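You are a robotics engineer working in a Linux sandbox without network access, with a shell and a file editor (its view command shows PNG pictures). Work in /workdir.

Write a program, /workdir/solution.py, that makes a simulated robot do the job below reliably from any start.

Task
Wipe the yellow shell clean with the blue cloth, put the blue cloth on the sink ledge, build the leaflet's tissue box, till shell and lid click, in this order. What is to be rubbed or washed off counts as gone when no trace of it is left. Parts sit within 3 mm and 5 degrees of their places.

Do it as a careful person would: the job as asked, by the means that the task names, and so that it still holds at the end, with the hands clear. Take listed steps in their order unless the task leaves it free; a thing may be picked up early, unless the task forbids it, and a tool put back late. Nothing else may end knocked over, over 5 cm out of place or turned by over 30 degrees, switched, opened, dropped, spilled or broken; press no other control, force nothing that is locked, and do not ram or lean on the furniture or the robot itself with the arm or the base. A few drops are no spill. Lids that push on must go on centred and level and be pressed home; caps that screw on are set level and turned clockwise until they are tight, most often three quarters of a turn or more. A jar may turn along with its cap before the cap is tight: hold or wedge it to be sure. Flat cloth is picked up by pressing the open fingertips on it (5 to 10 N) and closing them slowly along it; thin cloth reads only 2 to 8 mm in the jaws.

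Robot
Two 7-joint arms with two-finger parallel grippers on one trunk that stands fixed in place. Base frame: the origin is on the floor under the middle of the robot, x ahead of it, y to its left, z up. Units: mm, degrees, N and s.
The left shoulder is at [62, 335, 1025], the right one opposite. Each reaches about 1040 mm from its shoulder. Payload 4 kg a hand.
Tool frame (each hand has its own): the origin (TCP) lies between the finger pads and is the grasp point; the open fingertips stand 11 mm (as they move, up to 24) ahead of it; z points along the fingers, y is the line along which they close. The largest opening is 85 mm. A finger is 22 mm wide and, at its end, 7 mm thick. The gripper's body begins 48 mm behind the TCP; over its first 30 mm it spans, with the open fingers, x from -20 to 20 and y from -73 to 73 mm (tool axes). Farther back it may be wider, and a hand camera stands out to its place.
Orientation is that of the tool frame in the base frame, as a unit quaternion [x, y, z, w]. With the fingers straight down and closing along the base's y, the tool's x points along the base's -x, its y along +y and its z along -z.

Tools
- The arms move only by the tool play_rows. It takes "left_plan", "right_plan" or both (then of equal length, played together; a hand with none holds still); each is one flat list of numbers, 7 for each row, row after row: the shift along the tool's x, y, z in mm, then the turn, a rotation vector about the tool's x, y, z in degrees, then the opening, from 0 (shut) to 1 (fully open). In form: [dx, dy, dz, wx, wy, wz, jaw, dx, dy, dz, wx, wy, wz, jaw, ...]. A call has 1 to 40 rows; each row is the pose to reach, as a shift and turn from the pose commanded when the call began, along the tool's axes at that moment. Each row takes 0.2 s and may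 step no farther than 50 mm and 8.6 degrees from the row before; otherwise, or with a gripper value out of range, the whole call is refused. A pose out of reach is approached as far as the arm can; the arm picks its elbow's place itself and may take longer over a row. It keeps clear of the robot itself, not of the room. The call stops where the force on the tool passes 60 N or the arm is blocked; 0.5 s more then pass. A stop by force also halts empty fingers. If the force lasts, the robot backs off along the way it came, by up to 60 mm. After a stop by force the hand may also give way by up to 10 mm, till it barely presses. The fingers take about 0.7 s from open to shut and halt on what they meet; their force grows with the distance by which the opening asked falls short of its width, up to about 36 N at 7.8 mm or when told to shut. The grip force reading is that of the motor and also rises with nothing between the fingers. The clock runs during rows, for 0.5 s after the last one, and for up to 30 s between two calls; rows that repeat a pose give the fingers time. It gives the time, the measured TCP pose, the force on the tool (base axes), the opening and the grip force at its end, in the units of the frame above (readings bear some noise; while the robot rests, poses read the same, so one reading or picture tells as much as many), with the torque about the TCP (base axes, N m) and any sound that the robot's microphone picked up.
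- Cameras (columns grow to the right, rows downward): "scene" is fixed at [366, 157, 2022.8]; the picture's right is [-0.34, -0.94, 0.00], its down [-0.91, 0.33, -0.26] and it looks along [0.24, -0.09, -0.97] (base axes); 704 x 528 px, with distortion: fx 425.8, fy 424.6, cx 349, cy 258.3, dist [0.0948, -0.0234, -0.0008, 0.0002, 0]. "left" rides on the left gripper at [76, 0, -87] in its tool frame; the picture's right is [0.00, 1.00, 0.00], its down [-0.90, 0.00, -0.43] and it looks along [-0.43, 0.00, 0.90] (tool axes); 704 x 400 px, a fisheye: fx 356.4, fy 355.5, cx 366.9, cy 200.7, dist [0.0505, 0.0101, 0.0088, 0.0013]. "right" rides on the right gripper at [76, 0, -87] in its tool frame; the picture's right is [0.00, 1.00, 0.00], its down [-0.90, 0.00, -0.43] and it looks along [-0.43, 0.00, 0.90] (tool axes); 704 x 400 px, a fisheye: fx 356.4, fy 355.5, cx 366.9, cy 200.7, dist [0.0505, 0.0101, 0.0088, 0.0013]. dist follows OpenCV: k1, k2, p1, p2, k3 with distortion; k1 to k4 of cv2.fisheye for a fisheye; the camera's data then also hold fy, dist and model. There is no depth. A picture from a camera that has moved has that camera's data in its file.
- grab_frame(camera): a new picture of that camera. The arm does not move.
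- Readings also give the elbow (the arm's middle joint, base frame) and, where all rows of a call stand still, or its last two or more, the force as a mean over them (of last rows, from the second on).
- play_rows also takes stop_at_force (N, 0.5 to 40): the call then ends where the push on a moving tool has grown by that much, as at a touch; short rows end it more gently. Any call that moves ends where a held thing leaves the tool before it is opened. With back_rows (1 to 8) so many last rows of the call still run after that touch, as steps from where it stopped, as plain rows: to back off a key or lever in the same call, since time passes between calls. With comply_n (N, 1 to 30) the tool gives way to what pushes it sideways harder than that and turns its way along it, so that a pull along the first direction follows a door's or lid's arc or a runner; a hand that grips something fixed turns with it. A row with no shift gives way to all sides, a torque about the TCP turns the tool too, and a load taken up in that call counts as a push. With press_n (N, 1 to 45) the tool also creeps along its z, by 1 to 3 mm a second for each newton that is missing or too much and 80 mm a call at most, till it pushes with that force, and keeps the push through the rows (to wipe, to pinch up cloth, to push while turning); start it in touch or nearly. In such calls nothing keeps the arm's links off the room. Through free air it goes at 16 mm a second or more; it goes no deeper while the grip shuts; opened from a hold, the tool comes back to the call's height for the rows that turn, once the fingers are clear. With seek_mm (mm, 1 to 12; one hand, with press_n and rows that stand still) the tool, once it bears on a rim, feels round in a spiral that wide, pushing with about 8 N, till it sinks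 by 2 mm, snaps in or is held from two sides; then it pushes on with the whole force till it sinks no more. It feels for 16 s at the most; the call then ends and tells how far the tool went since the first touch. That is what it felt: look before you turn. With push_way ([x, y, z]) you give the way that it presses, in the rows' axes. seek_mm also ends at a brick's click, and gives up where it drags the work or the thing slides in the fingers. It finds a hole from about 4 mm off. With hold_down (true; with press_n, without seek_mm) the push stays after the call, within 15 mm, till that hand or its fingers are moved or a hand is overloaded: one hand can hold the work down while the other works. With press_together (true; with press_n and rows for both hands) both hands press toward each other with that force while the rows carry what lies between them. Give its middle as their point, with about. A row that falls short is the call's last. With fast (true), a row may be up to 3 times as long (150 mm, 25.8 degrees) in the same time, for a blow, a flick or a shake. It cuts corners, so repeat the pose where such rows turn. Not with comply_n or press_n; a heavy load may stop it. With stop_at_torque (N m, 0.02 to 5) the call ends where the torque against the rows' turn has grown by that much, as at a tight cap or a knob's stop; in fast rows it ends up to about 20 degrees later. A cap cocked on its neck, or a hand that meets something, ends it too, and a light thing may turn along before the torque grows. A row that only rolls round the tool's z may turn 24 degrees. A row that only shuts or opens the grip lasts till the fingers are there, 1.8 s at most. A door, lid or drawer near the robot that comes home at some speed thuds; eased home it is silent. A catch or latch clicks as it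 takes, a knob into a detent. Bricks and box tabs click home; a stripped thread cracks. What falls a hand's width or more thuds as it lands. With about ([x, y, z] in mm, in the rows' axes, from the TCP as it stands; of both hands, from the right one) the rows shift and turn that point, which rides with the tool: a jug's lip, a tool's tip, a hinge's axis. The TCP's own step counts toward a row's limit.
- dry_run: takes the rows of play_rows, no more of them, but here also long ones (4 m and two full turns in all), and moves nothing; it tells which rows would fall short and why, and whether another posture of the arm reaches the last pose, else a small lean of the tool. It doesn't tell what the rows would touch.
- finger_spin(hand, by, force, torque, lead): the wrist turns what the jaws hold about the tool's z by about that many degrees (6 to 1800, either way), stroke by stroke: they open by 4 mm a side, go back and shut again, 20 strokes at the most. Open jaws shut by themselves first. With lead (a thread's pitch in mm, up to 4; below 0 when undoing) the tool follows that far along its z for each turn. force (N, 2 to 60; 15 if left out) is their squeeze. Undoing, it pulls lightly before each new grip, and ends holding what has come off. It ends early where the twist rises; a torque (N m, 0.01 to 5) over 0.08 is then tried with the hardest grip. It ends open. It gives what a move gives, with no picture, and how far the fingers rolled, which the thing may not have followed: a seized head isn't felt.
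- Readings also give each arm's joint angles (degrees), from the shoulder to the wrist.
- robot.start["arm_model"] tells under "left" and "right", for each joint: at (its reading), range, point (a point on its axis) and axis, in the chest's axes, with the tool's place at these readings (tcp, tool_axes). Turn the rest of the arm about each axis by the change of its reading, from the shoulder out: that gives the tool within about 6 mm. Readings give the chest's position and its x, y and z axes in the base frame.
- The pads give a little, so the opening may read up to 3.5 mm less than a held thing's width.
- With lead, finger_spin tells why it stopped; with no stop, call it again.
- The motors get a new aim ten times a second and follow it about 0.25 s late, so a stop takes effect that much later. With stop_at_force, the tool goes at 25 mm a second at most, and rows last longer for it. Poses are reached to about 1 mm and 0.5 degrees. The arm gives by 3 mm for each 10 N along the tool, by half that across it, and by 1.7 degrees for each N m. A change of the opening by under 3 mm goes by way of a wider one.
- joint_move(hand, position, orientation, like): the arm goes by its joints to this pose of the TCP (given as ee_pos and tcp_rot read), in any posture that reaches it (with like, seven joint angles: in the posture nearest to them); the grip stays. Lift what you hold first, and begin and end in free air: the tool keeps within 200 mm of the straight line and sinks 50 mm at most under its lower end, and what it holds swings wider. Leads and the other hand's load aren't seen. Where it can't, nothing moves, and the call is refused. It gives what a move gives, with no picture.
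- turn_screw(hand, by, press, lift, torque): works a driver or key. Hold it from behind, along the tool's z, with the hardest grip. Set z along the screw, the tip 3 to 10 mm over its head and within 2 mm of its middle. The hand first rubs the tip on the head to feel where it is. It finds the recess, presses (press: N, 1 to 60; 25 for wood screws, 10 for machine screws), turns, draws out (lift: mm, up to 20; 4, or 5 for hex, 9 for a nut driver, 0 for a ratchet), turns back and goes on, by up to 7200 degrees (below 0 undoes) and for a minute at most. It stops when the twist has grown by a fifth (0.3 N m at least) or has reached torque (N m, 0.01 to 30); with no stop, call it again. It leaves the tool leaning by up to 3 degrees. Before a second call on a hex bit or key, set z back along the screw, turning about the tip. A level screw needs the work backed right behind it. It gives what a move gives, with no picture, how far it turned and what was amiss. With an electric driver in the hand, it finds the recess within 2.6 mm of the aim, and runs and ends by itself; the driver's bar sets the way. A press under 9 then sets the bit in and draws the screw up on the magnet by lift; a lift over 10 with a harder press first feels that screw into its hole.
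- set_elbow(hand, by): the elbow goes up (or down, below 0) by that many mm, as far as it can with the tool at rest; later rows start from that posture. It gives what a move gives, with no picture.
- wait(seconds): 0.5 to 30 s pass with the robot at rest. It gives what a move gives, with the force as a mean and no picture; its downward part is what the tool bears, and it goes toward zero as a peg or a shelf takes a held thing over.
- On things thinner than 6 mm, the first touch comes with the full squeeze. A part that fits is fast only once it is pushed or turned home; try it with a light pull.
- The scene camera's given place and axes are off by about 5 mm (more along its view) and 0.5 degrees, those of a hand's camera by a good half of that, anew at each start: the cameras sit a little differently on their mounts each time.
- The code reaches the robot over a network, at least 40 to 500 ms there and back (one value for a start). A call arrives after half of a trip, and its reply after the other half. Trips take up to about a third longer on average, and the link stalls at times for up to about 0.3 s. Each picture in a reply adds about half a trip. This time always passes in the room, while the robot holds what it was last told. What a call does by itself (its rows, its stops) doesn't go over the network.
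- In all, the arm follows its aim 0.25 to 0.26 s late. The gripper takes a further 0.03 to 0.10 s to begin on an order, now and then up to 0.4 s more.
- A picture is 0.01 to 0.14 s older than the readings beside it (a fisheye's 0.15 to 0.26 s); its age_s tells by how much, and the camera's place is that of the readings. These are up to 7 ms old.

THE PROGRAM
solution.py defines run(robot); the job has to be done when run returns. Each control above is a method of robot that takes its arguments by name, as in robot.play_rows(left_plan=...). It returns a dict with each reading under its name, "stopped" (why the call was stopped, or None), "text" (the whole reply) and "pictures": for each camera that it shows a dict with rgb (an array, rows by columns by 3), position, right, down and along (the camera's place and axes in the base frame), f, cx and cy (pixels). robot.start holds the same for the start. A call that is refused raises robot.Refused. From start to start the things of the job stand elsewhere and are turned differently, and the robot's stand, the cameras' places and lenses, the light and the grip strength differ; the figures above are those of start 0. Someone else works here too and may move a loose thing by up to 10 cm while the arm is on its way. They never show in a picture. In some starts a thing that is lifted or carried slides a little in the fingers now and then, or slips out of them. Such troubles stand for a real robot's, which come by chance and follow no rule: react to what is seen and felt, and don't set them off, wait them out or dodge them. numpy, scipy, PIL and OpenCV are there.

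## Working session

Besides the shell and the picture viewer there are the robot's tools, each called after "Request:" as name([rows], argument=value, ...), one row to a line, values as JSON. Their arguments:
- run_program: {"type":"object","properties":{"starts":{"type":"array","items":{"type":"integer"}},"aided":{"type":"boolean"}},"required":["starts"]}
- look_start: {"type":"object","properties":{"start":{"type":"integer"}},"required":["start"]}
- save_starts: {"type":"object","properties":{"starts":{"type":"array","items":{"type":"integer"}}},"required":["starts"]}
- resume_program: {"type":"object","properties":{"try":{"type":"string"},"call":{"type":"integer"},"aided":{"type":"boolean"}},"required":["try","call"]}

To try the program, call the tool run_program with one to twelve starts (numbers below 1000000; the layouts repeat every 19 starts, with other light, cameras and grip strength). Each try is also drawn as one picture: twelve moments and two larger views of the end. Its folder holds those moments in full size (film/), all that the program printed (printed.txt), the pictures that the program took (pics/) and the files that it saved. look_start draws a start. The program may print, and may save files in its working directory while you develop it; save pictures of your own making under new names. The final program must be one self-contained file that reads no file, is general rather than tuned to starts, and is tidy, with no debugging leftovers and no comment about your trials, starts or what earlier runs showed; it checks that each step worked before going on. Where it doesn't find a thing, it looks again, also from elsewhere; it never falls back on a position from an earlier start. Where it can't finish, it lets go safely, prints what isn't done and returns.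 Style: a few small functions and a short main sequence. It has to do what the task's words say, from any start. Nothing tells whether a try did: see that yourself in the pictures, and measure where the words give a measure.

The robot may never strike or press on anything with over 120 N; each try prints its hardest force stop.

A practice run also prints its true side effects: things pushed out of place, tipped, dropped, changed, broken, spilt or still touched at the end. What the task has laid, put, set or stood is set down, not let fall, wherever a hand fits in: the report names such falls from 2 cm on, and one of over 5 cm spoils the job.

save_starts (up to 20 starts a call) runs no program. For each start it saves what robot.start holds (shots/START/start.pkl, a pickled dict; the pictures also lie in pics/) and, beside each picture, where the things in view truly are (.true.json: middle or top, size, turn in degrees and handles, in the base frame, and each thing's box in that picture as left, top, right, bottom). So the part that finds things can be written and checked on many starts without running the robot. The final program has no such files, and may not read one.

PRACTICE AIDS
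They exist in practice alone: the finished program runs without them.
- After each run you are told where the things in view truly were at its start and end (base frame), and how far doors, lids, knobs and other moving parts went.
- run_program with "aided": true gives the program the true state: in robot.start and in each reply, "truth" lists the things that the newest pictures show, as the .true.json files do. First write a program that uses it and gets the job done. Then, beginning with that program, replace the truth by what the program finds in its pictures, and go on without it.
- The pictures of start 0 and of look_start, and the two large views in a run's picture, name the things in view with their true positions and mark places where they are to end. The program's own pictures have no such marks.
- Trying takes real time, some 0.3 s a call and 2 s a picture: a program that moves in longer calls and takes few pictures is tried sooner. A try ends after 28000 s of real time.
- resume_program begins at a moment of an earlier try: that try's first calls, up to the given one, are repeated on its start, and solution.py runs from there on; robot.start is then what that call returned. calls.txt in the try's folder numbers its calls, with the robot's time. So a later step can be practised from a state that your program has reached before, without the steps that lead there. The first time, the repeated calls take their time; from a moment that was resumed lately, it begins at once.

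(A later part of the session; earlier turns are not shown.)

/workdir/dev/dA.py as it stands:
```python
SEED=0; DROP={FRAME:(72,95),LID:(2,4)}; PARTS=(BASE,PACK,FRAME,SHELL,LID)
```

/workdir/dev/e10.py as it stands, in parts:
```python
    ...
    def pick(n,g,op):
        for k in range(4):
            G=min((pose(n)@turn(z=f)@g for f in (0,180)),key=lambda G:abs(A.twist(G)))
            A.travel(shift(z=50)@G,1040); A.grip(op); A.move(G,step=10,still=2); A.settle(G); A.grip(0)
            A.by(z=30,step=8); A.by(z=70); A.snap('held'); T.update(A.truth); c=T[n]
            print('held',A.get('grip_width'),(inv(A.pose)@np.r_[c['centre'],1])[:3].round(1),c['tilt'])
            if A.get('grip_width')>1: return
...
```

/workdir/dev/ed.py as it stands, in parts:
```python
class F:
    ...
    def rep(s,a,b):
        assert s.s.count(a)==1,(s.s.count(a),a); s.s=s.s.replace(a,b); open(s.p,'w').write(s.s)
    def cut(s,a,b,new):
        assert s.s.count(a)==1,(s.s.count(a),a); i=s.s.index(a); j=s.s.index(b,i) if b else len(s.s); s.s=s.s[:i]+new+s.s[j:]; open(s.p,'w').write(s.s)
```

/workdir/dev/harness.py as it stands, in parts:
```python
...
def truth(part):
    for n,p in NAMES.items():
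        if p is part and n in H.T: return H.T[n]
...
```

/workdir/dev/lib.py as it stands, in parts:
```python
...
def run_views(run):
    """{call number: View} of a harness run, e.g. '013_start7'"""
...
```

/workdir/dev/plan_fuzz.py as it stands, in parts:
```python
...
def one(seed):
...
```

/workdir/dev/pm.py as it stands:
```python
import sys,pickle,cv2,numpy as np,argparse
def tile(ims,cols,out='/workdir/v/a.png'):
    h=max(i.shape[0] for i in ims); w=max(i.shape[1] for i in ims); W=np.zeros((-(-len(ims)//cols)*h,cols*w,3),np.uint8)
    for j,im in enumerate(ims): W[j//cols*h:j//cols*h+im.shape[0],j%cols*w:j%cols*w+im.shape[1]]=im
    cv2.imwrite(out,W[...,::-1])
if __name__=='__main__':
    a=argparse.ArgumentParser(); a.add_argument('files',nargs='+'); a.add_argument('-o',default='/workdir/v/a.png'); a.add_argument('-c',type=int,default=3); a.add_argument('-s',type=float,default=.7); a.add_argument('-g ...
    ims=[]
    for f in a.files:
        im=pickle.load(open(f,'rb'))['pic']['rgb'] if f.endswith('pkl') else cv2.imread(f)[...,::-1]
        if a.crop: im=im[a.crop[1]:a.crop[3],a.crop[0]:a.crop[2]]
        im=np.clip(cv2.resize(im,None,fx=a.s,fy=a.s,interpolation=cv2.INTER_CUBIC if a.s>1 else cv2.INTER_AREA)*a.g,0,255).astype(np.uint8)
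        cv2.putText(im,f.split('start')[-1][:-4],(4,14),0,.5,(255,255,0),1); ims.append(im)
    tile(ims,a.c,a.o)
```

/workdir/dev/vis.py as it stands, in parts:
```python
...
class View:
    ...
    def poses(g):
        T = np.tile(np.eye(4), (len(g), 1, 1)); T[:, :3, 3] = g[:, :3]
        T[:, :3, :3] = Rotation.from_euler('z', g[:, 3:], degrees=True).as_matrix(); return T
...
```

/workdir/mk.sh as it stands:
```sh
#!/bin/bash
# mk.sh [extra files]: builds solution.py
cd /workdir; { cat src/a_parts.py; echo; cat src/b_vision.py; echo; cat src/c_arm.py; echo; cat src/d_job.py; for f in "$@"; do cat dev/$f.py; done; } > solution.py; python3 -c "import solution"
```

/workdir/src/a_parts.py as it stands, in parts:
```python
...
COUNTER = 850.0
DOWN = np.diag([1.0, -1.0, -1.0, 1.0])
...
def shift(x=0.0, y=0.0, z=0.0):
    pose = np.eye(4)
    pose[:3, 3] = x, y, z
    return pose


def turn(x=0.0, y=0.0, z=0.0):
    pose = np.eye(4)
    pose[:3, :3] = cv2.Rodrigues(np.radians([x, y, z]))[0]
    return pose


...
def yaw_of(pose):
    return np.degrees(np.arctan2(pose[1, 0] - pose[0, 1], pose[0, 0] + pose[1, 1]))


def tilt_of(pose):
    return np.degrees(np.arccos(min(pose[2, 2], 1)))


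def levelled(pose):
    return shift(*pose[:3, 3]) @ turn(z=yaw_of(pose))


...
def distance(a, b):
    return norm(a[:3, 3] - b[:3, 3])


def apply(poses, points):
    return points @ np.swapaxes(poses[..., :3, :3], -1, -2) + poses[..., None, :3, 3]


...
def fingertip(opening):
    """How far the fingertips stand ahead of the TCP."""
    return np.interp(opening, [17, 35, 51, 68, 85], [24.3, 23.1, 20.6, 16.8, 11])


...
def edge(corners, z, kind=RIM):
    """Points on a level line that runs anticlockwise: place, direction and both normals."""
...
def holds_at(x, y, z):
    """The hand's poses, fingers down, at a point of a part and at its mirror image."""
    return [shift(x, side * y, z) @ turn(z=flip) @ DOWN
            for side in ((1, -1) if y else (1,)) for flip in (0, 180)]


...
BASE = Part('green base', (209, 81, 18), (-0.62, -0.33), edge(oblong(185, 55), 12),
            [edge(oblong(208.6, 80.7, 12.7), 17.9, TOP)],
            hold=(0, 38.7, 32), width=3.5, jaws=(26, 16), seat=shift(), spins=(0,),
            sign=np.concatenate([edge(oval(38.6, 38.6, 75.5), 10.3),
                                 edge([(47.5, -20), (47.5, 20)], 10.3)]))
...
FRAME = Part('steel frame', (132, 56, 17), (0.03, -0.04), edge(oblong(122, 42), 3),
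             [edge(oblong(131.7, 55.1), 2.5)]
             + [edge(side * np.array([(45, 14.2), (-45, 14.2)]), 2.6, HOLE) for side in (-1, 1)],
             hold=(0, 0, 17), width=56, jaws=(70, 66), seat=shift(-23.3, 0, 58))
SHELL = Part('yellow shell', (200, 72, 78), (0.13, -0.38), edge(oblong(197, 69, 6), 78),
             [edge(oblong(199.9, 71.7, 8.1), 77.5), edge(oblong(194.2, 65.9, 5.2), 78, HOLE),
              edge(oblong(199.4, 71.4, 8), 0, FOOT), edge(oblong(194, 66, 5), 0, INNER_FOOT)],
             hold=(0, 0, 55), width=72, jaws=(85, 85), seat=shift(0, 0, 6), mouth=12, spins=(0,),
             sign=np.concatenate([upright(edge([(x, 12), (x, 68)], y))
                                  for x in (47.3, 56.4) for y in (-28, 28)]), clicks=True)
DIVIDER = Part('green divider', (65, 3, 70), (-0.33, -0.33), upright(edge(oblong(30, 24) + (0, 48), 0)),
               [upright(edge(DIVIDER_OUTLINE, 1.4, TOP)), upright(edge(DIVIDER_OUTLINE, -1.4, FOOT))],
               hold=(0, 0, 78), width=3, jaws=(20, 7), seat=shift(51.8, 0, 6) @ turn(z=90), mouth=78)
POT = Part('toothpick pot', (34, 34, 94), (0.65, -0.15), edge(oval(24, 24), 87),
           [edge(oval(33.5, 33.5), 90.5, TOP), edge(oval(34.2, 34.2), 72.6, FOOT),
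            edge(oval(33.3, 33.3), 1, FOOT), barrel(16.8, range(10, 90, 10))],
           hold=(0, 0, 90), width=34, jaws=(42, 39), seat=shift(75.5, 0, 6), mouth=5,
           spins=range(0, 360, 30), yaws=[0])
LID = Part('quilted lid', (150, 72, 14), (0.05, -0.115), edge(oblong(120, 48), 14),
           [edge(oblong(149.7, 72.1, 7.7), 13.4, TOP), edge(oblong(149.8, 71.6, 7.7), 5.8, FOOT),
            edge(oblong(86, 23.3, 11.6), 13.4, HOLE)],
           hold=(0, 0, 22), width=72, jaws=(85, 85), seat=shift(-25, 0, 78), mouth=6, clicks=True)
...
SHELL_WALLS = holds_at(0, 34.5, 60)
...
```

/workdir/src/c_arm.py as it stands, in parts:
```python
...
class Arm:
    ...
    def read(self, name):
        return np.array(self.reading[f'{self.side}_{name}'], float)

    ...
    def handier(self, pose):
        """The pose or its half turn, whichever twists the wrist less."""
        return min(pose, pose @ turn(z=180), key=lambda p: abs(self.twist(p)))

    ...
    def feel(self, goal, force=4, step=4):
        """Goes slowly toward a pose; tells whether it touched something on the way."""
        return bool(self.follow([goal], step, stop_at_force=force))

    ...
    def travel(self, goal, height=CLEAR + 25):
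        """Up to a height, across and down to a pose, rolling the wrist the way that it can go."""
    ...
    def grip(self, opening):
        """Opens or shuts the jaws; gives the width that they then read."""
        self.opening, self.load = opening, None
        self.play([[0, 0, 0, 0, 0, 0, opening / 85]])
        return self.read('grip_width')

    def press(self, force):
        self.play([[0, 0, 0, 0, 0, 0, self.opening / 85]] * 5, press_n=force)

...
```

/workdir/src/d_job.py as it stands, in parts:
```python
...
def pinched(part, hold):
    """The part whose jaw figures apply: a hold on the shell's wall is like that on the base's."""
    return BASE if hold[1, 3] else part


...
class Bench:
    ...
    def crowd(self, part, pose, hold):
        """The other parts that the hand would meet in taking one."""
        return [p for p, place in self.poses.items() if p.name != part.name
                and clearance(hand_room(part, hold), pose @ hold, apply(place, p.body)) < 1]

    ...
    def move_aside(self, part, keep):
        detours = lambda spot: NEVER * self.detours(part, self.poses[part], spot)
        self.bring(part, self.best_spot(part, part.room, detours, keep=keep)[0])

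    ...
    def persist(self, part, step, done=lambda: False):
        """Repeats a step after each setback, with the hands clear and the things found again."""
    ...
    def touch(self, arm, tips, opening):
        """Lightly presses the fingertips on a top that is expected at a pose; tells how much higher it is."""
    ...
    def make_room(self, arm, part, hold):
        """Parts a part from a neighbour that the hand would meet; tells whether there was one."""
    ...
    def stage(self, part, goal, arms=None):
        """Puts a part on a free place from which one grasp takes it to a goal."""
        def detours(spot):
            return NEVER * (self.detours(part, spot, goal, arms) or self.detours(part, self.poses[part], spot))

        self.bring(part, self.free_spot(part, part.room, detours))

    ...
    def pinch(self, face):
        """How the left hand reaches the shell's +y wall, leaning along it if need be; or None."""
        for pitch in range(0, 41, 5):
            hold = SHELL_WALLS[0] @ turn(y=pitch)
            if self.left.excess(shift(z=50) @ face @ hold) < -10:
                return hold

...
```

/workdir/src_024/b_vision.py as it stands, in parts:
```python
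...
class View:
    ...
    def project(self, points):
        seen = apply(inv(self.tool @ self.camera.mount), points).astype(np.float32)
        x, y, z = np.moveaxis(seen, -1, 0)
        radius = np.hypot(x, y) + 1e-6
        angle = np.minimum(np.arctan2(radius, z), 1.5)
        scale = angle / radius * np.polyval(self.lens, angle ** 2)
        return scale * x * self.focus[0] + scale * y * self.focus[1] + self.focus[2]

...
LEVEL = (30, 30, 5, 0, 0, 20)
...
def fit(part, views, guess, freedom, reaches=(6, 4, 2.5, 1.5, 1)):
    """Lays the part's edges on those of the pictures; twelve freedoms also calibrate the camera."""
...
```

```bash
cd /workdir; sed -n '/780.6 #431    fit_in pack 1/,$p' runs/026_start104/log.txt | cut -c1-150 | grep -v "= inspect\|= spot\|find " | head -70; ls runs/026_start107 runs/026_start107/pics | head -20
```

```text
 780.6 #431    fit_in pack 1
 780.6 #431     mend_box pack
 802.0 #443      = locate pack err [ 0.5 -0.1  0.7] yaw 0.2 tilt 0.0/0 ag [0.92, 0.9]
 822.7 #456      = grasp L w 57.1 lean 0
 827.9 #460      = check_hold err [ 0.4 -0.6  0.7] yaw 0.1 tilt 0.4/0 ag 0.9
 845.1 #469      = feel touch (577,88,895|-59) short 3.2 F [0.4 0.4 0.1]
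 845.1 #469      = insert true off seat [ 0.8 -0.5  0. ] yaw 0 tilt 0
 855.8 #478      = seated True ag 0.97 true off seat [ 0.8 -0.5  0. ] yaw 0 tilt 0
 883.4 #491    = locate frame err [ 0.1 -0.1  1.5] yaw 0.1 tilt 0.0/0 ag [0.81, 0.59]
 892.9 #497    = grasp R w 56.0 lean 0
 899.3 #501    = check_hold err [-0.8 -0.2  1.4] yaw -0.3 tilt 0.5/0 ag 0.73
 914.2 #510    = feel touch (577,88,928|121) short 4.1 F [ 0.2  0.8 -1.1]
 914.2 #510    = insert true off seat [-0.  0.  0.] yaw 0 tilt 0
 929.6 #522    = seated True ag 0.73 true off seat [-0.  0.  0.] yaw 0 tilt 0
 929.6 #522  fit_in shell 0
 954.8 #535    = locate shell err [-0.2 -0.2  0.1] yaw 0.3 tilt 0.0/0 ag [0.88, 0.78]
 977.4 #549    = grasp L w 71.7 lean 0
 983.6 #553    = check_hold err [-0.3 -0.2  0.7] yaw -0.1 tilt 0.3/0 ag 0.87
 998.0 #560      ~ heard: snap
 998.0 #560    = feel touch (589,67,911|-59) short 3.5 F [ 0.   0.5 -1. ]
 998.0 #560    = insert true off seat [-0.9  0.5  0. ] yaw 0 tilt 0
1001.8 #563    = seated True ag 0.87 true off seat [0. 0. 0.] yaw 0 tilt 0
1001.8 #563  fit_in lid 0
1020.2 #575    = locate lid err [-0.3 -0.5  0.7] yaw -0.1 tilt 0.0/0 ag [0.9, 0.81]
1032.3 #583    = grasp L w 71.8 lean 0
1039.5 #585   DROP lid at 4 (575,92,998|-57)
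1041.1 #586      ~SLID lid [ 2.8 -7.2 67.1] tilt 0 tcp (574,92,1018|-58) w 84.7
1043.3 #588   LANDED [582.0, 94.0, 935.0] tilt 0 true off seat [-1.7  7.9  0. ] yaw 0 tilt 0
1043.3 #588   !! Setback insert it slipped out of the fingers w [84.7, 85.1]
1043.3 #588  let_go
1046.9 #591   = seated False ag 0.81 true off seat [-1.7  7.9  0. ] yaw 0 tilt 0
1054.2 #597  fit_in lid 1
1054.2 #597   mend_box lid
1054.2 #597    stage lid (577,89,928|-59)
1054.2 #597     bring lid (455,-5,850|-60)
1066.2 #603       = locate lid err [ 0.5 -0.   0.9] yaw 0.2 tilt 0.0/0 ag [0.85, 0.9]
1084.6 #615       = grasp L w 72.2 lean 0
1090.0 #619       = check_hold err [ 0.1 -0.6  0.9] yaw 0.0 tilt 0.5/1 ag 0.78
1097.8 #621       = feel touch (455,-5,874|-60) short 13.0 F [-0.7  0.8  0.2]
1121.3 #636    = locate lid err [ 0.1 -0.5  1. ] yaw -0.1 tilt 0.0/0 ag [0.89, 0.87]
1132.1 #643    = grasp L w 71.9 lean 1
1136.6 #645      ~SLID lid [0.1 0.  2.7] tilt 0 tcp (577,90,997|-59) w 71.9
1138.1 #647    = check_hold err [ 0.7 -0.1  0.5] yaw 0.3 tilt 0.2/0 ag 0.76
1140.1 #648      ~SLID lid [ 2.2 -5.5 34.9] tilt 18 tcp (577,89,986|-59) w 0.3
1140.1 #648      ~stop stopped in row 1 (left hand): the held thing left the tool; the commanded pose is now the measured one
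1140.1 #648   !! Setback insert it slipped out of the fingers w [0.3, 85.1]
1140.1 #648  let_go
1144.3 #651   = seated False ag 0.76 true off seat [ 3.9  5.7 -3. ] yaw 1 tilt 18
1178.4 #665  fit_in lid 2
1178.4 #665   mend_box lid
1178.4 #665    stage lid (577,89,928|-59)
1178.4 #665     bring lid (455,-5,850|-60)
1191.9 #671       = locate lid err [ 0.1 -1.7  0.9] yaw 0.7 tilt 18.1/18 ag [0.83, 0.86]
1220.5 #687         ~MOVED shell [589.0, 68.0, 895.0] -> [592.0, 69.0, 895.0] yaw -59.0 -59.0 tilt 0 tcp [578.  86. 948.]
1220.5 #687         ~MOVED pack [577.0, 87.0, 882.0] -> [580.0, 89.0, 882.0] yaw 121.0 121.0 tilt 0 tcp [578.  86. 948.]
1220.5 #687         ~MOVED frame [577.0, 88.0, 916.0] -> [580.0, 89.0, 917.0] yaw 121.0 121.0 tilt 0 tcp [578.  86. 948.]
1220.5 #687      !! Setback grasp the grasp missed w [77.1, 85.1]
1220.5 #687  let_go
1223.9 #690   = seated False ag 0.86 true off seat [ 4.8  5.2 -3. ] yaw 2 tilt 19
1232.4 #696  fit_in lid 3
1232.4 #696   mend_box lid
1232.4 #696    stage lid (577,89,928|-59)
1232.4 #696     bring lid (455,-5,850|-60)
1244.2 #702       = locate lid err [ 0.5 -2.1  0.7] yaw 0.0 tilt 19.1/19 ag [0.84, 0.84]
1255.8 #707         ~MOVED shell [591.0, 69.0, 895.0] -> [595.0, 71.0, 895.0] yaw -59.0 -58.0 tilt 0 tcp [581.  87. 947.]
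1255.8 #707         ~MOVED base [591.0, 69.0, 859.0] -> [594.0, 70.0, 859.0] yaw -59.0 -59.0 tilt 0 tcp [581.  87. 947.]
1255.8 #707         ~MOVED pack [580.0, 89.0, 882.0] -> [584.0, 91.0, 882.0] yaw 121.0 121.0 tilt 0 tcp [581.  87. 947.]
1255.8 #707         ~MOVED frame [580.0, 90.0, 917.0] -> [584.0, 92.0, 917.0] yaw 121.0 121.0 tilt 0 tcp [581.  87. 947.]
1255.8 #707      !! Setback grasp the grasp missed w [77.4, 85.1]
1255.8 #707  let_go
runs/026_start107:
calls.txt
film
film.png
log.txt
pics
printed.txt
solution.py
views.pkl

runs/026_start107/pics:
000_left.json
000_left.png
000_right.json
000_right.png
000_scene.json
000_scene.png
007_right.json
007_right.png
011_right.json
```

```bash
cd /workdir; cat dev/sv.py; ls runs/026_start107/pics | grep png | tr '\n' ' '; cat dev/lib.py
```

```text
"""sv.py run n1 n2 ... [-s scale] [-c cols]: montage of the views at or just before those calls"""
from lib import *
import argparse
a=argparse.ArgumentParser(); a.add_argument('items',nargs='+'); a.add_argument('-s',type=float,default=.5); a.add_argument('-c',type=int,default=3); a.add_argument('-p'); a=a.parse_args(); ims=[]
for it in a.items:
    if 'start' in it: V=run_views(it); continue
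    lo,hi=map(int,it.split('-')) if '-' in it else [max(n for n in V if n<=int(it))]*2
    ims+=[small(V[n],a.s) for n in V if lo<=n<=hi]
tile(ims,a.c)
000_left.png 000_right.png 000_scene.png 007_right.png 011_right.png 015_right.png 020_left.png 024_left.png 028_left.png 032_left.png 036_left.png 039_left.png 043_left.png 049_right.png 053_right.png 056_right.png 060_right.png 064_right.png 069_left.png 073_left.png 103_left.png 107_left.png 110_left.png 113_left.png 117_left.png 120_left.png 141_left.png 151_left.png 154_left.png 157_left.png 160_left.png 164_left.png 167_left.png 194_left.png 197_left.png 200_left.png 204_left.png 207_left.png 210_left.png 213_left.png 217_left.png 234_right.png 237_right.png 242_left.png 245_left.png 248_left.png 252_left.png 255_left.png 258_left.png 261_left.png 264_left.png 268_left.png 271_left.png 284_left.png 287_left.png 290_left.png 293_left.png 296_left.png 299_left.png 303_left.png 306_left.png 323_right.png 326_right.png 330_left.png 334_left.png 337_left.png 340_left.png 343_left.png 346_left.png 350_left.png 353_left.png 356_left.png 359_left.png 373_left.png 376_left.png 379_left.png 382_left.png 385_left.png 388_left.png 391_left.png 395_left.png 411_right.png 414_right.png 419_left.png 422_left.png 425_left.png 428_left.png 431_left.png 435_left.png 438_left.png 441_left.png 444_left.png 447_left.png 472_left.png 475_left.png 478_left.png 481_left.png 484_left.png 488_left.png 491_left.png 494_left.png 507_right.png 510_right.png 515_left.png 518_left.png 521_left.png 524_left.png import pickle,os,glob,sys,time
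exec(compile(open('/workdir/src/a_parts.py').read()+open('/workdir/src/b_vision.py').read(),'ab','exec'))
from pm import tile
np.set_printoptions(suppress=True,linewidth=200)
NAMES={'green box base':BASE,'slim tissue pack':PACK,'steel press frame':FRAME,'yellow shell':SHELL,'green divider':DIVIDER,'toothpick pot':POT,'quilted lid':LID}
SHORT={p.name.split()[-1]:p for p in PARTS}
def true_pose(x):
    p=NAMES[x['name']]; return shift(*x['centre'][:2],x['centre'][2]-p.size[2]/2 if x['tilt']>0 else x['foot_top_z'][0])@turn(z=x['yaw']+90*(p is DIVIDER))
def diff(T,G,sym=180):
    D=inv(G)@T; return np.r_[D[:3,3],np.degrees(np.arcsin(D[:2,2])),(yaw_of(D)+sym/2)%sym-sym/2]
def draw(v,part,T,scale=2,crop=True,gain=1.3,edges=None):
    im=cv2.resize(np.clip(v.rgb*gain*(.6+.4*v.clear[...,None]),0,255).astype(np.uint8),None,fx=scale,fy=scale,interpolation=cv2.INTER_CUBIC)
    px,n,sh=v.trace(part.edges if edges is None else edges,T)
    for p in px[sh]: cv2.circle(im,(int(((p.real+.5)*scale-.5)*16),int(((p.imag+.5)*scale-.5)*16)),12,(255,0,255),-1,cv2.LINE_AA,4)
    if crop and sh.any():
        p=px[sh]*scale; im=im[max(int(p.imag.min())-20,0):int(p.imag.max())+20,max(int(p.real.min())-20,0):int(p.real.max())+20]
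    return im
S10=[0,1,3,6,8,9,12,13,15,16]; NOM=shift(76,0,-87)@turn(y=-25.5)@turn(z=90); M10=pickle.load(open('/workdir/dev/mounts.pkl','rb')); _C={}
def raw10(s,n): return pickle.load(open(f'/workdir/runs/010_start{s}/{n}.pkl','rb'))
def view10(s,n):
    d=raw10(s,n); c=d['cam']; r=d['read']
    T=shift(*r[c+'_ee_pos']); T[:3,:3]=Rotation.from_quat(r[c+'_tcp_rot']).as_matrix()
    if (s,c) not in _C:
        C=_C[s,c]=Camera(d['pic'],T); C.mount=NOM@nudge(M10[s,c]); C.white=np.median(chroma(raw10(s,'sv_'+c)['pic']['rgb'][:230]),(0,1))
    v=View(d['pic'],_C[s,c],T,r[c+'_grip_width']); v.things={x['name']:x for x in d['truth']}
    v.truth={NAMES[x['name']]:true_pose(x) for x in d['truth'] if x['name'] in NAMES}
    return v
import json
BYNAME={p.name:p for p in PARTS}; BYNAME.update({p.name+'_':p.twin for p in (POT,DIVIDER)})
def run_views(run):
    """{call number: View} of a harness run, e.g. '013_start7'"""
    out={}; D='/workdir/runs/'+run; M=pickle.load(open(D+'/views.pkl','rb')); F=sorted(f for f in glob.glob(D+'/pics/*.png') if not os.path.basename(f).startswith('000'))
    F.sort(key=lambda f:int(os.path.basename(f).split('_')[0]))
    assert len(F)==len(M),(len(F),len(M))
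    class Lazy(dict):
        def __getitem__(s,n):
            m,f=dict.__getitem__(s,n); pic=json.load(open(f[:-3]+'json')); pic['rgb']=cv2.imread(f)[...,::-1]
            C=Camera(pic,m['tool']); C.given=C.mount; C.mount=m['mount']; C.white=m['white']; v=View(pic,C,m['tool'],m['opening']); v.n=n; v.side=m['side']; v.raw=pic['rgb']
            v.things=m['truth']; v.truth={NAMES[k]:true_pose(x) for k,x in m['truth'].items() if k in NAMES}; v.poses={BYNAME[k]:T for k,T in m['poses'].items()}; return v
    return Lazy({m['n']:(m,f) for m,f in zip(M,F)})
def label(im,t):
    im=np.ascontiguousarray(im); cv2.putText(im,str(t),(3,13),0,.45,(255,255,0),1); return im
def small(v,s=.5,g=1.2): return label(np.clip(cv2.resize(v.raw,None,fx=s,fy=s,interpolation=cv2.INTER_AREA)*g,0,255).astype(np.uint8),'%d%s'%(v.n,v.side[0]))
```

```bash
cd /workdir/dev; python3 sv.py 026_start107 135 138 180 183 026_start104 668 671 -s 1 -c 2
```

```text
Traceback (most recent call last):
  File "/workdir/dev/sv.py", line 6, in <module>
    if 'start' in it: V=run_views(it); continue
                        ~~~~~~~~~^^^^
  File "/workdir/dev/lib.py", line 34, in run_views
    assert len(F)==len(M),(len(F),len(M))
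           ^^^^^^^^^^^^^^
AssertionError: (160, 158)
```

View /workdir/v/a.png

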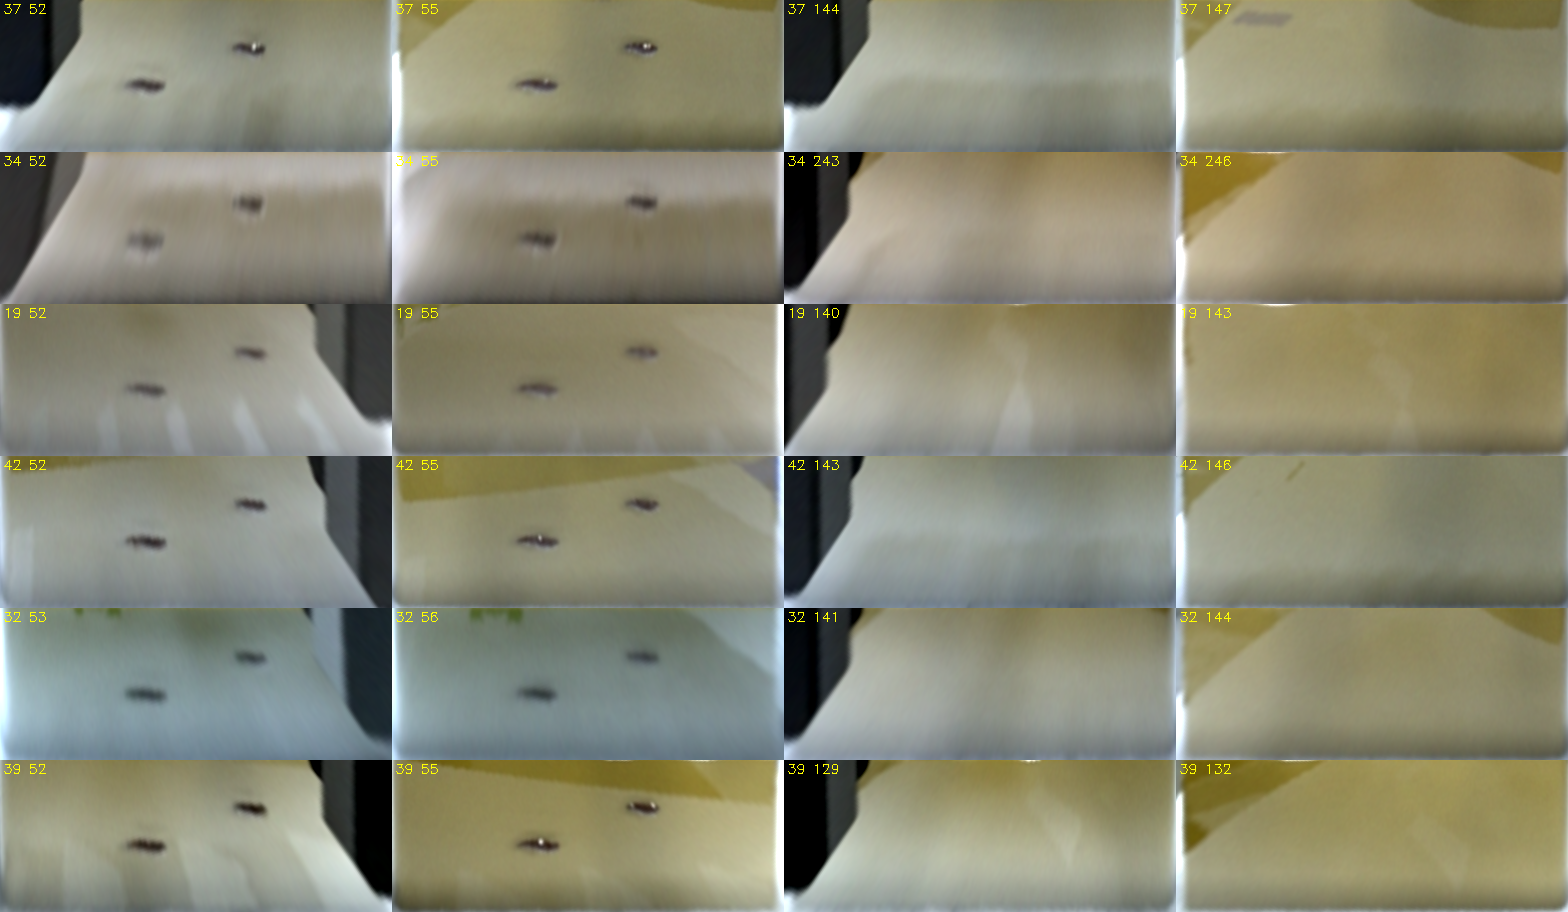

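```bash
cd /workdir/dev; sed -i "s/if not os.path.basename(f).startswith('000'))/if not os.path.basename(f).startswith('000') and 'scene' not in f)/" lib.py; python3 sv.py 026_start107 135 138 180 183 026_start104 668 671 -s 1 -c 2
```

```text
(no output)
```

View /workdir/v/a.png

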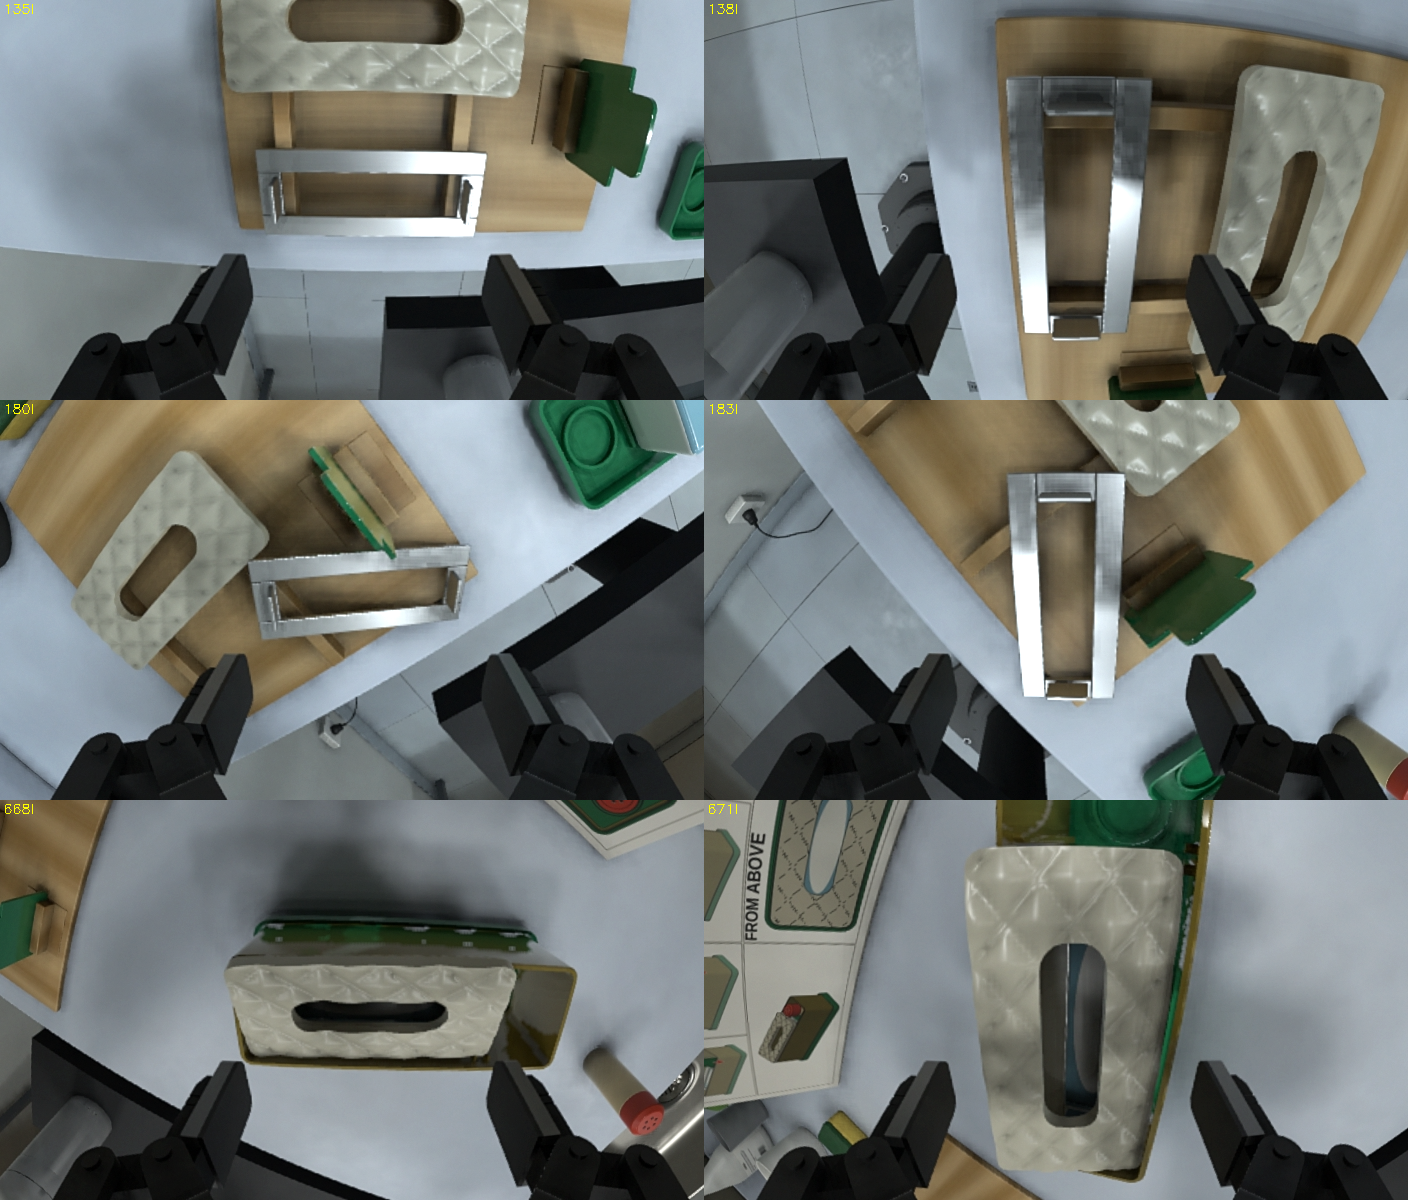

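```bash
cd /workdir/dev; cat > tab.py <<'E'
from lib import *
V=run_views('026_start107'); ims=[]
def box(x0,x1,w,z0,z1): return np.concatenate([edge([(x0,-w),(x1,-w),(x1,w),(x0,w),(x0,-w)],z) for z in (z1,)]+[edge([(x0,-w),(x0,w)],z0)])
for n in (135,138):
    v=V[n]; T=V[138].truth[FRAME]; T=fit(FRAME,[V[135],V[138]],T,LEVEL)
    for s in (1,-1):
        E=box(53*s,56*s,12,2.5,17); P=apply(T,E[:,0]); px=v.project(P); c=px.mean()
        im=cv2.resize(np.clip(v.raw*1.3,0,255).astype(np.uint8),None,fx=5,fy=5,interpolation=cv2.INTER_CUBIC)
        for p in px: cv2.circle(im,(int((p.real+.5)*5),int((p.imag+.5)*5)),2,(255,0,255),-1)
        x,y=int(c.real*5),int(c.imag*5); ims.append(im[max(y-190,0):y+190,x-190:x+190])
tile(ims,4)
E
python3 tab.py
```

```text
(no output)
```

View /workdir/v/a.png

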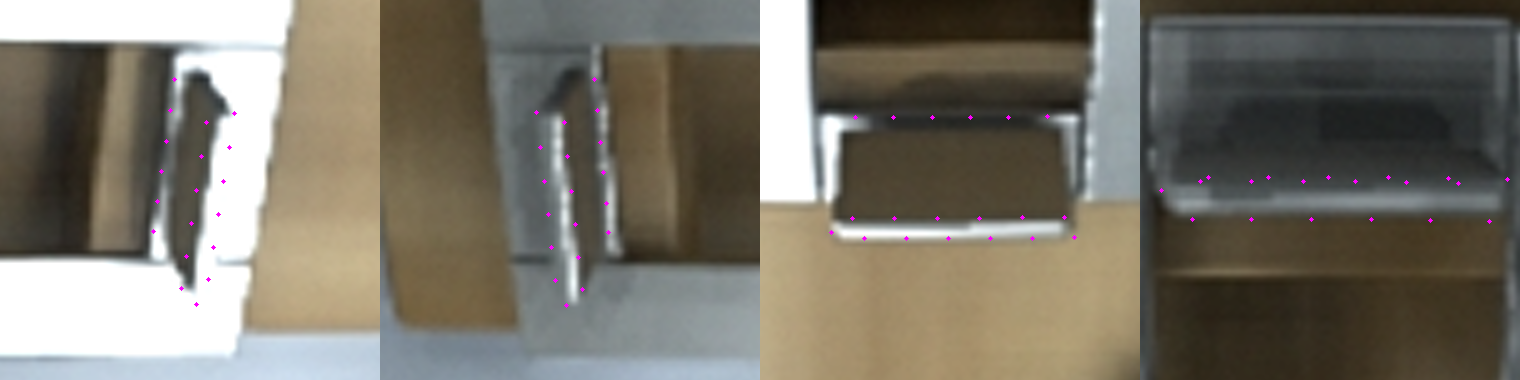

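```bash
cd /workdir; cp -r src src_026; cd dev; cat ed.py; cat > e1.py <<'E'
from ed import F
a=F('a')
a.rep('''def holds_at(x, y, z):
    """The hand's poses, fingers down, at a point of a part and at its mirror image."""
    return [shift(x, side * y, z) @ turn(z=flip) @ DOWN
            for side in ((1, -1) if y else (1,)) for flip in (0, 180)]
''','''class Grip:
    """A way to hold a part, fingers down, with the TCP at a point of it or at its mirror image.

    width: what the jaws then read.  jaws: their opening to take and to leave the part.
    """

    def __init__(self, point, width, jaws, yaw=0):
        self.width, self.jaws = width, jaws
        self.holds = [turn(z=side) @ shift(*point) @ turn(z=yaw + flip) @ DOWN
                      for side in ((0, 180) if point[1] or yaw else (0,)) for flip in (0, 180)]
''')
a.rep('''    hold: the TCP on it.  width: what the jaws then read.  jaws: their opening to take and to
    leave it.  spins: turns that leave it the same.  mouth: how far above its seat it can catch.
''','''    grip: how it is built in.  pinch: how it is taken out of a tight or slanting place.
    spins: turns that leave it the same.  mouth: how far above its seat it can catch.
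''')
a.rep('''    def __init__(self, name, size, colour, patch, edges, hold, width, jaws, seat=None,
''','''    def __init__(self, name, size, colour, patch, edges, grip, pinch=None, seat=None,
''')
a.rep("        self.holds, self.width, self.jaws = holds_at(*hold), width, jaws\n","        self.grip, self.pinch = grip, pinch or grip\n")
a.rep('''    def fallen(self, colour, edges, hold, jaws):
''','''    def grip_at(self, hold):
        return self.pinch if hold[:2, 3].any() else self.grip

    def fallen(self, colour, edges, grip):
''')
a.rep('''                         [tip(e) for e in (self.edges, *edges)], hold, width, jaws,
                         spins=(0,), yaws=range(0, 360, 9))
''','''                         [tip(e) for e in (self.edges, *edges)], grip, spins=(0,), yaws=range(0, 360, 9))
''')
a.rep("hold=(0, 38.7, 32), width=3.5, jaws=(26, 16), seat","Grip((0, 38.7, 32), 3.5, (26, 16)), seat")
a.rep("hold=(0, 0, 38), width=57, jaws=(85, 68), seat","Grip((0, 0, 38), 57, (85, 68)), seat")
a.rep("hold=(0, 0, 17), width=56, jaws=(70, 66), seat","Grip((0, 0, 17), 56, (70, 66)), Grip((55, 0, 28), 2, (20, 16), 90), seat")
a.rep("hold=(0, 0, 55), width=72, jaws=(85, 85), seat=shift(0, 0, 6), mouth=12, spins=(0,),\n",
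      "Grip((0, 0, 55), 72, (85, 85)), Grip((0, 34.5, 60), 3.5, (26, 16)),\n             seat=shift(0, 0, 6), mouth=12, spins=(0,), clicks=True,\n")
a.rep("for y in (-28, 28)]), clicks=True)","for y in (-28, 28)]))")
a.rep("hold=(0, 0, 78), width=3, jaws=(20, 7), seat","Grip((0, 0, 78), 3, (20, 7)), seat")
a.rep("hold=(0, 0, 90), width=34, jaws=(42, 39), seat","Grip((0, 0, 90), 34, (42, 39)), seat")
a.rep("hold=(0, 0, 22), width=72, jaws=(85, 85), seat","Grip((0, 0, 22), 72, (85, 85)), Grip((0, 23.8, 28), 24, (38, 34)),\n           seat")
a.rep("hold=(-12, 0, 27), jaws=(56, 48))","Grip((-12, 0, 27), 34, (56, 48)))")
a.rep("hold=(-7, 0, 15), jaws=(76, 74))","Grip((-7, 0, 15), 65, (76, 74)))")
a.rep("SHELL_WALLS = holds_at(0, 34.5, 60)\n","")
d=F('d')
d.cut('def pinched(part, hold):','def hand_room','')
d.rep("    inner, outer = pinched(part, hold).width / 2, pinched(part, hold).jaws[0] / 2\n","    inner, outer = part.grip_at(hold).width / 2, part.grip_at(hold).jaws[0] / 2\n")
d.rep("self.poses, self.built = {}, []","self.poses, self.homes, self.built = {}, {}, []")
d.rep("self.ledge = self.cloth = self.holder = self.low = self.high = None","self.ledge = self.cloth = self.low = self.high = None")
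d.rep('''    def plan(self, part, start, goal, arms=None):
        """The best (arm, start, hold) to carry a part to a goal in one grasp, or None."""
        options, holds = [], part.holds
        if part is SHELL and self.crowd(part, start, holds[0]):
            holds = SHELL_WALLS if goal[2, 3] < COUNTER + 3 else []
''','''    def stands_free(self, part, pose):
        """Whether a part can be taken by its usual grip."""
        if part in (FRAME, LID):
            if distance(pose, self.homes[part]) < 8 and tilt_of(pose) < 4:
                return True
            _, y, z = apply(pose, part.body).max(0)
            if y > self.high[1] + 5 or z > COUNTER + part.size[2] + 5:
                return False
        return part.pinch is part.grip or not any(self.crowd(part, pose, hold) for hold in part.grip.holds)

    def plan(self, part, start, goal, arms=None):
        """The best (arm, start, hold) to carry a part to a goal in one grasp, or None."""
        options, holds = [], part.grip.holds
        if not self.stands_free(part, start):
            if goal[2, 3] > COUNTER + 3:
                return None
            holds = part.pinch.holds
''')
d.rep("start @ shift(z=30) @ part.holds[0]), 0)","start @ shift(z=30) @ holds[0]), 0)")
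d.rep('''                        + 5 * askew - 8 * room.clip(max=12).sum())
''','''                        + 5 * askew - 8 * room.clip(max=12).sum() - 15 * pick[2, 3])
''')
d.rep('''            in_holder = shape is DIVIDER and self.holder is not None
            near, reach = (self.holder, 10) if in_holder else (middle, span)
''','''            in_holder = shape is DIVIDER and self.homes
            near, reach = (self.homes[DIVIDER][:2, 3], 10) if in_holder else (middle, span)
''')
d.rep('''        self.holder = self.poses[DIVIDER][:2, 3]
        self.high = np.array([self.low[0] + 420, self.holder[1] - 60])
''','''        self.homes = dict(self.poses)
        self.high = np.array([self.low[0] + 420, self.homes[DIVIDER][1, 3] - 60])
''')
d.rep("arm.grip(pinched(part, hold).jaws[0])","arm.grip(part.grip_at(hold).jaws[0])")
d.rep("arm.grip(0) - pinched(part, hold).width","arm.grip(0) - part.grip_at(hold).width")
d.cut("    def touch(self, arm, tips, opening):","    def stage(",'''    def make_room(self, part, hold):
        """Moves away a tall neighbour that the hand would meet; tells whether there was one."""
        pose = self.poses[part]
        for other in self.crowd(part, pose, hold):
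            if other in (SHELL, POT) and other not in self.built and part.name != POT.name:
                self.persist(other, lambda: self.move_aside(other, (part.room, pose)))
                return True

''')
d.rep("self.make_room(arm, part, hold)","self.make_room(part, hold)")
d.rep("giver.grip(fallen.jaws[0])","giver.grip(fallen.grip.jaws[0])")
d.rep("min(part.jaws[1], arm.read('grip_width') + 15)","min(part.grip.jaws[1], arm.read('grip_width') + 15)")
d.rep("SHELL_WALLS[0] @","SHELL.pinch.holds[0] @")
d.rep("self.left.grip(BASE.jaws[0])","self.left.grip(SHELL.pinch.jaws[0])")
d.rep('''        height = self.touch(arm, arm.handier(point @ DOWN), 0)
''','''        goal = arm.handier(point @ DOWN) @ shift(z=-fingertip(0))
        arm.grip(0)
        arm.travel(shift(z=25) @ goal, 0)
        if arm.feel(shift(z=-6) @ goal, 4, 3):
            arm.press(6)
        height = arm.pose[2, 3] - goal[2, 3]
''')
E
python3 e1.py; cd ..; grep -n "\.holds\|\.jaws\|\.width\|holder" src/d_job.py dev/plan_test.py dev/plan_fuzz.py; cat dev/plan_test.py dev/plan_fuzz.py dev/nowipe.py
```

```text
class F:
    def __init__(s,n): s.p='/workdir/src/'+{'a':'a_parts','b':'b_vision','c':'c_arm','d':'d_job'}.get(n,n)+'.py'; s.s=open(s.p).read()
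    def rep(s,a,b):
        assert s.s.count(a)==1,(s.s.count(a),a); s.s=s.s.replace(a,b); open(s.p,'w').write(s.s)
    def cut(s,a,b,new):
        assert s.s.count(a)==1,(s.s.count(a),a); i=s.s.index(a); j=s.s.index(b,i) if b else len(s.s); s.s=s.s[:i]+new+s.s[j:]; open(s.p,'w').write(s.s)
src/d_job.py:20:    inner, outer = part.grip_at(hold).width / 2, part.grip_at(hold).jaws[0] / 2
src/d_job.py:76:        return part.pinch is part.grip or not any(self.crowd(part, pose, hold) for hold in part.grip.holds)
src/d_job.py:80:        options, holds = [], part.grip.holds
src/d_job.py:84:            holds = part.pinch.holds
src/d_job.py:178:            in_holder = shape is DIVIDER and self.homes
src/d_job.py:179:            near, reach = (self.homes[DIVIDER][:2, 3], 10) if in_holder else (middle, span)
src/d_job.py:331:        arm.grip(part.grip_at(hold).jaws[0])
src/d_job.py:341:        if not -2.5 < arm.grip(0) - part.grip_at(hold).width < 2.5 + 40 * askew:
src/d_job.py:400:        giver.grip(fallen.grip.jaws[0])
src/d_job.py:430:        arm.grip(min(part.grip.jaws[1], arm.read('grip_width') + 15))
src/d_job.py:457:            hold = SHELL.pinch.holds[0] @ turn(y=pitch)
src/d_job.py:551:        self.left.grip(SHELL.pinch.jaws[0])
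from lib import *
import lay
exec(open('/workdir/src/c_arm.py').read()+open('/workdir/src/d_job.py').read())
class Rb: start=pickle.load(open('/workdir/shots/0/start.pkl','rb'))
L=pickle.load(open('layouts.pkl','rb'))
class B(Bench):
    def bring(b,part,goal):
        start=b.poses[part]; plan=b.plan(part,start,goal)
        if plan is None:
            b.log.append('FERRY'); b.bring(part,b.free_spot(part,part.room,lambda s:NEVER*(b.detours(part,s,goal) or b.detours(part,start,s)))); plan=b.plan(part,b.poses[part],goal)
        arm,pose,hold=plan; pick=arm.leaned(pose@hold); lean=np.degrees(np.arccos(min(1,-pick[2,2])))
        b.poses[part]=pose
        if b.make_room(arm,part,hold): b.log.append('ROOM'); return b.bring(part,goal)
        c=clearance(hand_room(part,hold),pick,b.others(part))
        if part is SHELL and hold[1,3]: b.log.append('WALL')
        b.log.append(part.name.split()[-1][:2]+arm.side[0].upper()+('%d'%lean if lean>1 else '')+('!%d%s'%(c,[q.name for q in b.crowd(part,pose,hold)]) if c<3 else '')); b.poses[part]=goal
def draw2(im,b):
    im=im//3
    for n,p in NAMES.items(): cv2.polylines(im,[lay.px(apply(b.poses[p],np.array([(a*p.size[0]/2,c*p.size[1]/2,0) for a,c in((1,1),(1,-1),(-1,-1),(-1,1))])))],True,lay.COL[n],1,cv2.LINE_AA)
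    return im
if __name__=='__main__':
  ims=[]
  for i,T in L.items():
    t0=time.time(); b=B(Rb); b.poses={NAMES[n]:true_pose(x) for n,x in T.items() if n in NAMES}
    b.low=np.array(T['blue cloth']['centre'][:2])+(-57,125); b.high=np.array([b.low[0]+420,b.poses[DIVIDER][1,3]-60]); log=b.log=[]
    try:
        f=b.wiping_place(np.eye(4)); log.append('W%d,%d,%d c%d p%d'%(*f[:2,3],yaw_of(f),clearance(WIPE_ROOM,f,b.others(SHELL)),tilt_of(b.pinch(f)@DOWN))); b.bring(SHELL,f); log.append('|')
        box=b.building_place()
        if box is not b.poses[BASE]:
            log.append('B%d,%d,%d c%d'%(*box[:2,3],yaw_of(box),clearance(BUILD_ROOM,box,b.others(BASE)))); b.bring(BASE,box)
        b.built.append(BASE); log.append('|'); ims.append(draw2(lay.canvas(T,str(i)),b))
        for p in PARTS[1:]: b.bring(p,box@p.seat); b.built.append(p)
    except GiveUp as e: log.append(str(e))
    print(i,' '.join(log),'%.0fs'%(time.time()-t0))
  tile(ims,4)
from plan_test import *
import sys,multiprocessing as mp
def overlap(b,p,T):
    box=[(np.r_[-p.size[:2]/2-3,-300],np.r_[p.size[:2]/2+3,300])]
    body=apply(T,p.body)
    return clearance(box,T,b.others(p))<0 or (body[:,:2]<b.low).any() or (body[:,:2]>b.high+10).any()
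def one(seed):
    rng=np.random.default_rng(seed); i=seed%19; T=L[i]
    b=B(Rb); b.poses={NAMES[n]:true_pose(x) for n,x in T.items() if n in NAMES}
    b.low=np.array(T['blue cloth']['centre'][:2])+(-57,125); b.high=np.array([b.low[0]+420,b.poses[DIVIDER][1,3]-60]); log=b.log=[]
    def move(p):
        for _ in range(50):
            a=rng.uniform(0,7); N=shift(*rng.uniform(55,100)*np.array([np.cos(a),np.sin(a)]))@b.poses[p]
            if not overlap(b,p,N): b.poses[p]=N; log.append('*'); return
    when=rng.integers(4)
    try:
        if when==0: move(SHELL)
        f=b.wiping_place(np.eye(4)); b.bring(SHELL,f); log.append('|')
        if when==1: move(SHELL)
        box=b.building_place()
        if box is not b.poses[BASE]: b.bring(BASE,box)
        b.built.append(BASE); log.append('|')
        for p in PARTS[1:]:
            if (when,p) in ((2,PACK),(3,SHELL)): move(p)
            b.bring(p,box@p.seat); b.built.append(p)
    except (GiveUp,RecursionError) as e: log.append('FAIL '+str(e))
    return seed,i,' '.join(log)
if __name__=='__main__':
    with mp.Pool(6) as P:
        for r in P.imap(one,range(int(sys.argv[1]))):
            if any(k in r[2] for k in ('ROOM','WALL','!','FAIL')): print(*r)
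Bench.wipe_shell=Bench.cloth_to_ledge=lambda self:None
```

```bash
cd /workdir/dev; cat > e2.py <<'E'
from ed import F
d=F('d')
d.rep("        over = levelled(guess) @ turn(z=90) @ shift(z=max(part.size[2] + 85, height + 25))\n",
"        over = levelled(guess) @ turn(z=yaw_of(hold @ DOWN) + 90) @ shift(z=max(part.size[2] + 85, height + 25))\n")
h=F('../dev/harness'); h.rep("'drag',","")
p=F('../dev/plan_test'); p.rep("b.make_room(arm,part,hold)","b.make_room(part,hold)"); p.rep("log=b.log=[]","log=b.log=[]; b.homes=dict(b.poses)")
p=F('../dev/plan_fuzz'); p.rep("log=b.log=[]","log=b.log=[]; b.homes=dict(b.poses)")
E
python3 e2.py; echo "SEED=1; DROP={FRAME:(0,100),LID:(2,14)}; PARTS=(BASE,PACK,FRAME,SHELL,LID)" > dA.py; cd ..; ./mk.sh harness nowipe drop2 dA; cd dev; timeout 500 python3 plan_test.py
```

```text
0 W712,-198,-30 c4 p29 shR | B607,-3,180 c9 shR ROOM baR1 | paL frL shR diL poR liL 3s
1 W557,-113,-30 c13 p0 shR | B557,112,180 c12 baR2 | paL!0['green base'] frL shR diL poR liL 2s
2 W507,-183,0 c27 p0 shR | paL B522,27,-135 c9 baR2 | paL frL shL diL poR liL 4s
3 W472,-253,15 c28 p10 shR | B472,17,119 c26 baR | paL frL shR diL poR liL 2s
4 W522,-173,0 c41 p0 shL | B627,7,-149 c2 baR | paL frL shL diL poL liL 2s
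5 W507,-268,0 c27 p14 shR | B522,-103,165 c21 baR | paL frL shR diL poL liL 2s
6 W657,-128,-45 c12 p19 shR | shR B597,37,-90 c17 baL4 | paL9 frL shR diL poR liL 5s
7 W522,-173,15 c82 p0 shR | B522,22,15 c29 baL | paL frL shR diL poL5 liL 2s
8 W507,-248,-15 c25 p10 shR | | paL frL shR diL FERRY poR poL liL 1s
9 W457,-173,-15 c29 p0 shL | B472,22,165 c68 baL | paL frL shR diL poR liL 2s
10 W737,-238,-15 c11 p40 shR | B572,2,150 c35 baR | paL frL shR diL poR liL 2s
11 poR W472,-173,15 c47 p0 shR | | paL frL shR diL poL liL 1s
12 W472,-173,0 c142 p0 shR | B472,7,165 c35 baR | paL frL shR diL poL liL 2s
13 W607,-203,-15 c31 p19 shR | B622,22,135 c27 baL | paL8 frL shR diL poR liL 2s
14 W507,-23,-15 c8 p0 shR | B522,-173,-15 c23 baR!2[] | paL frL shR diR poR liL 3s
15 poR W457,-273,-30 c12 p10 shR | | paL frL shR diL poL liL 2s
16 W522,-168,0 c129 p0 shR | | paL frL shL diL poL liL 1s
17 W572,-243,-30 c26 p19 shR | B572,27,119 c74 baR | paL frL shR diL poR liL 2s
18 W622,-168,0 c12 p14 shR | B622,27,165 c49 baR | paL7 frL shR diL poL liL 2s
```

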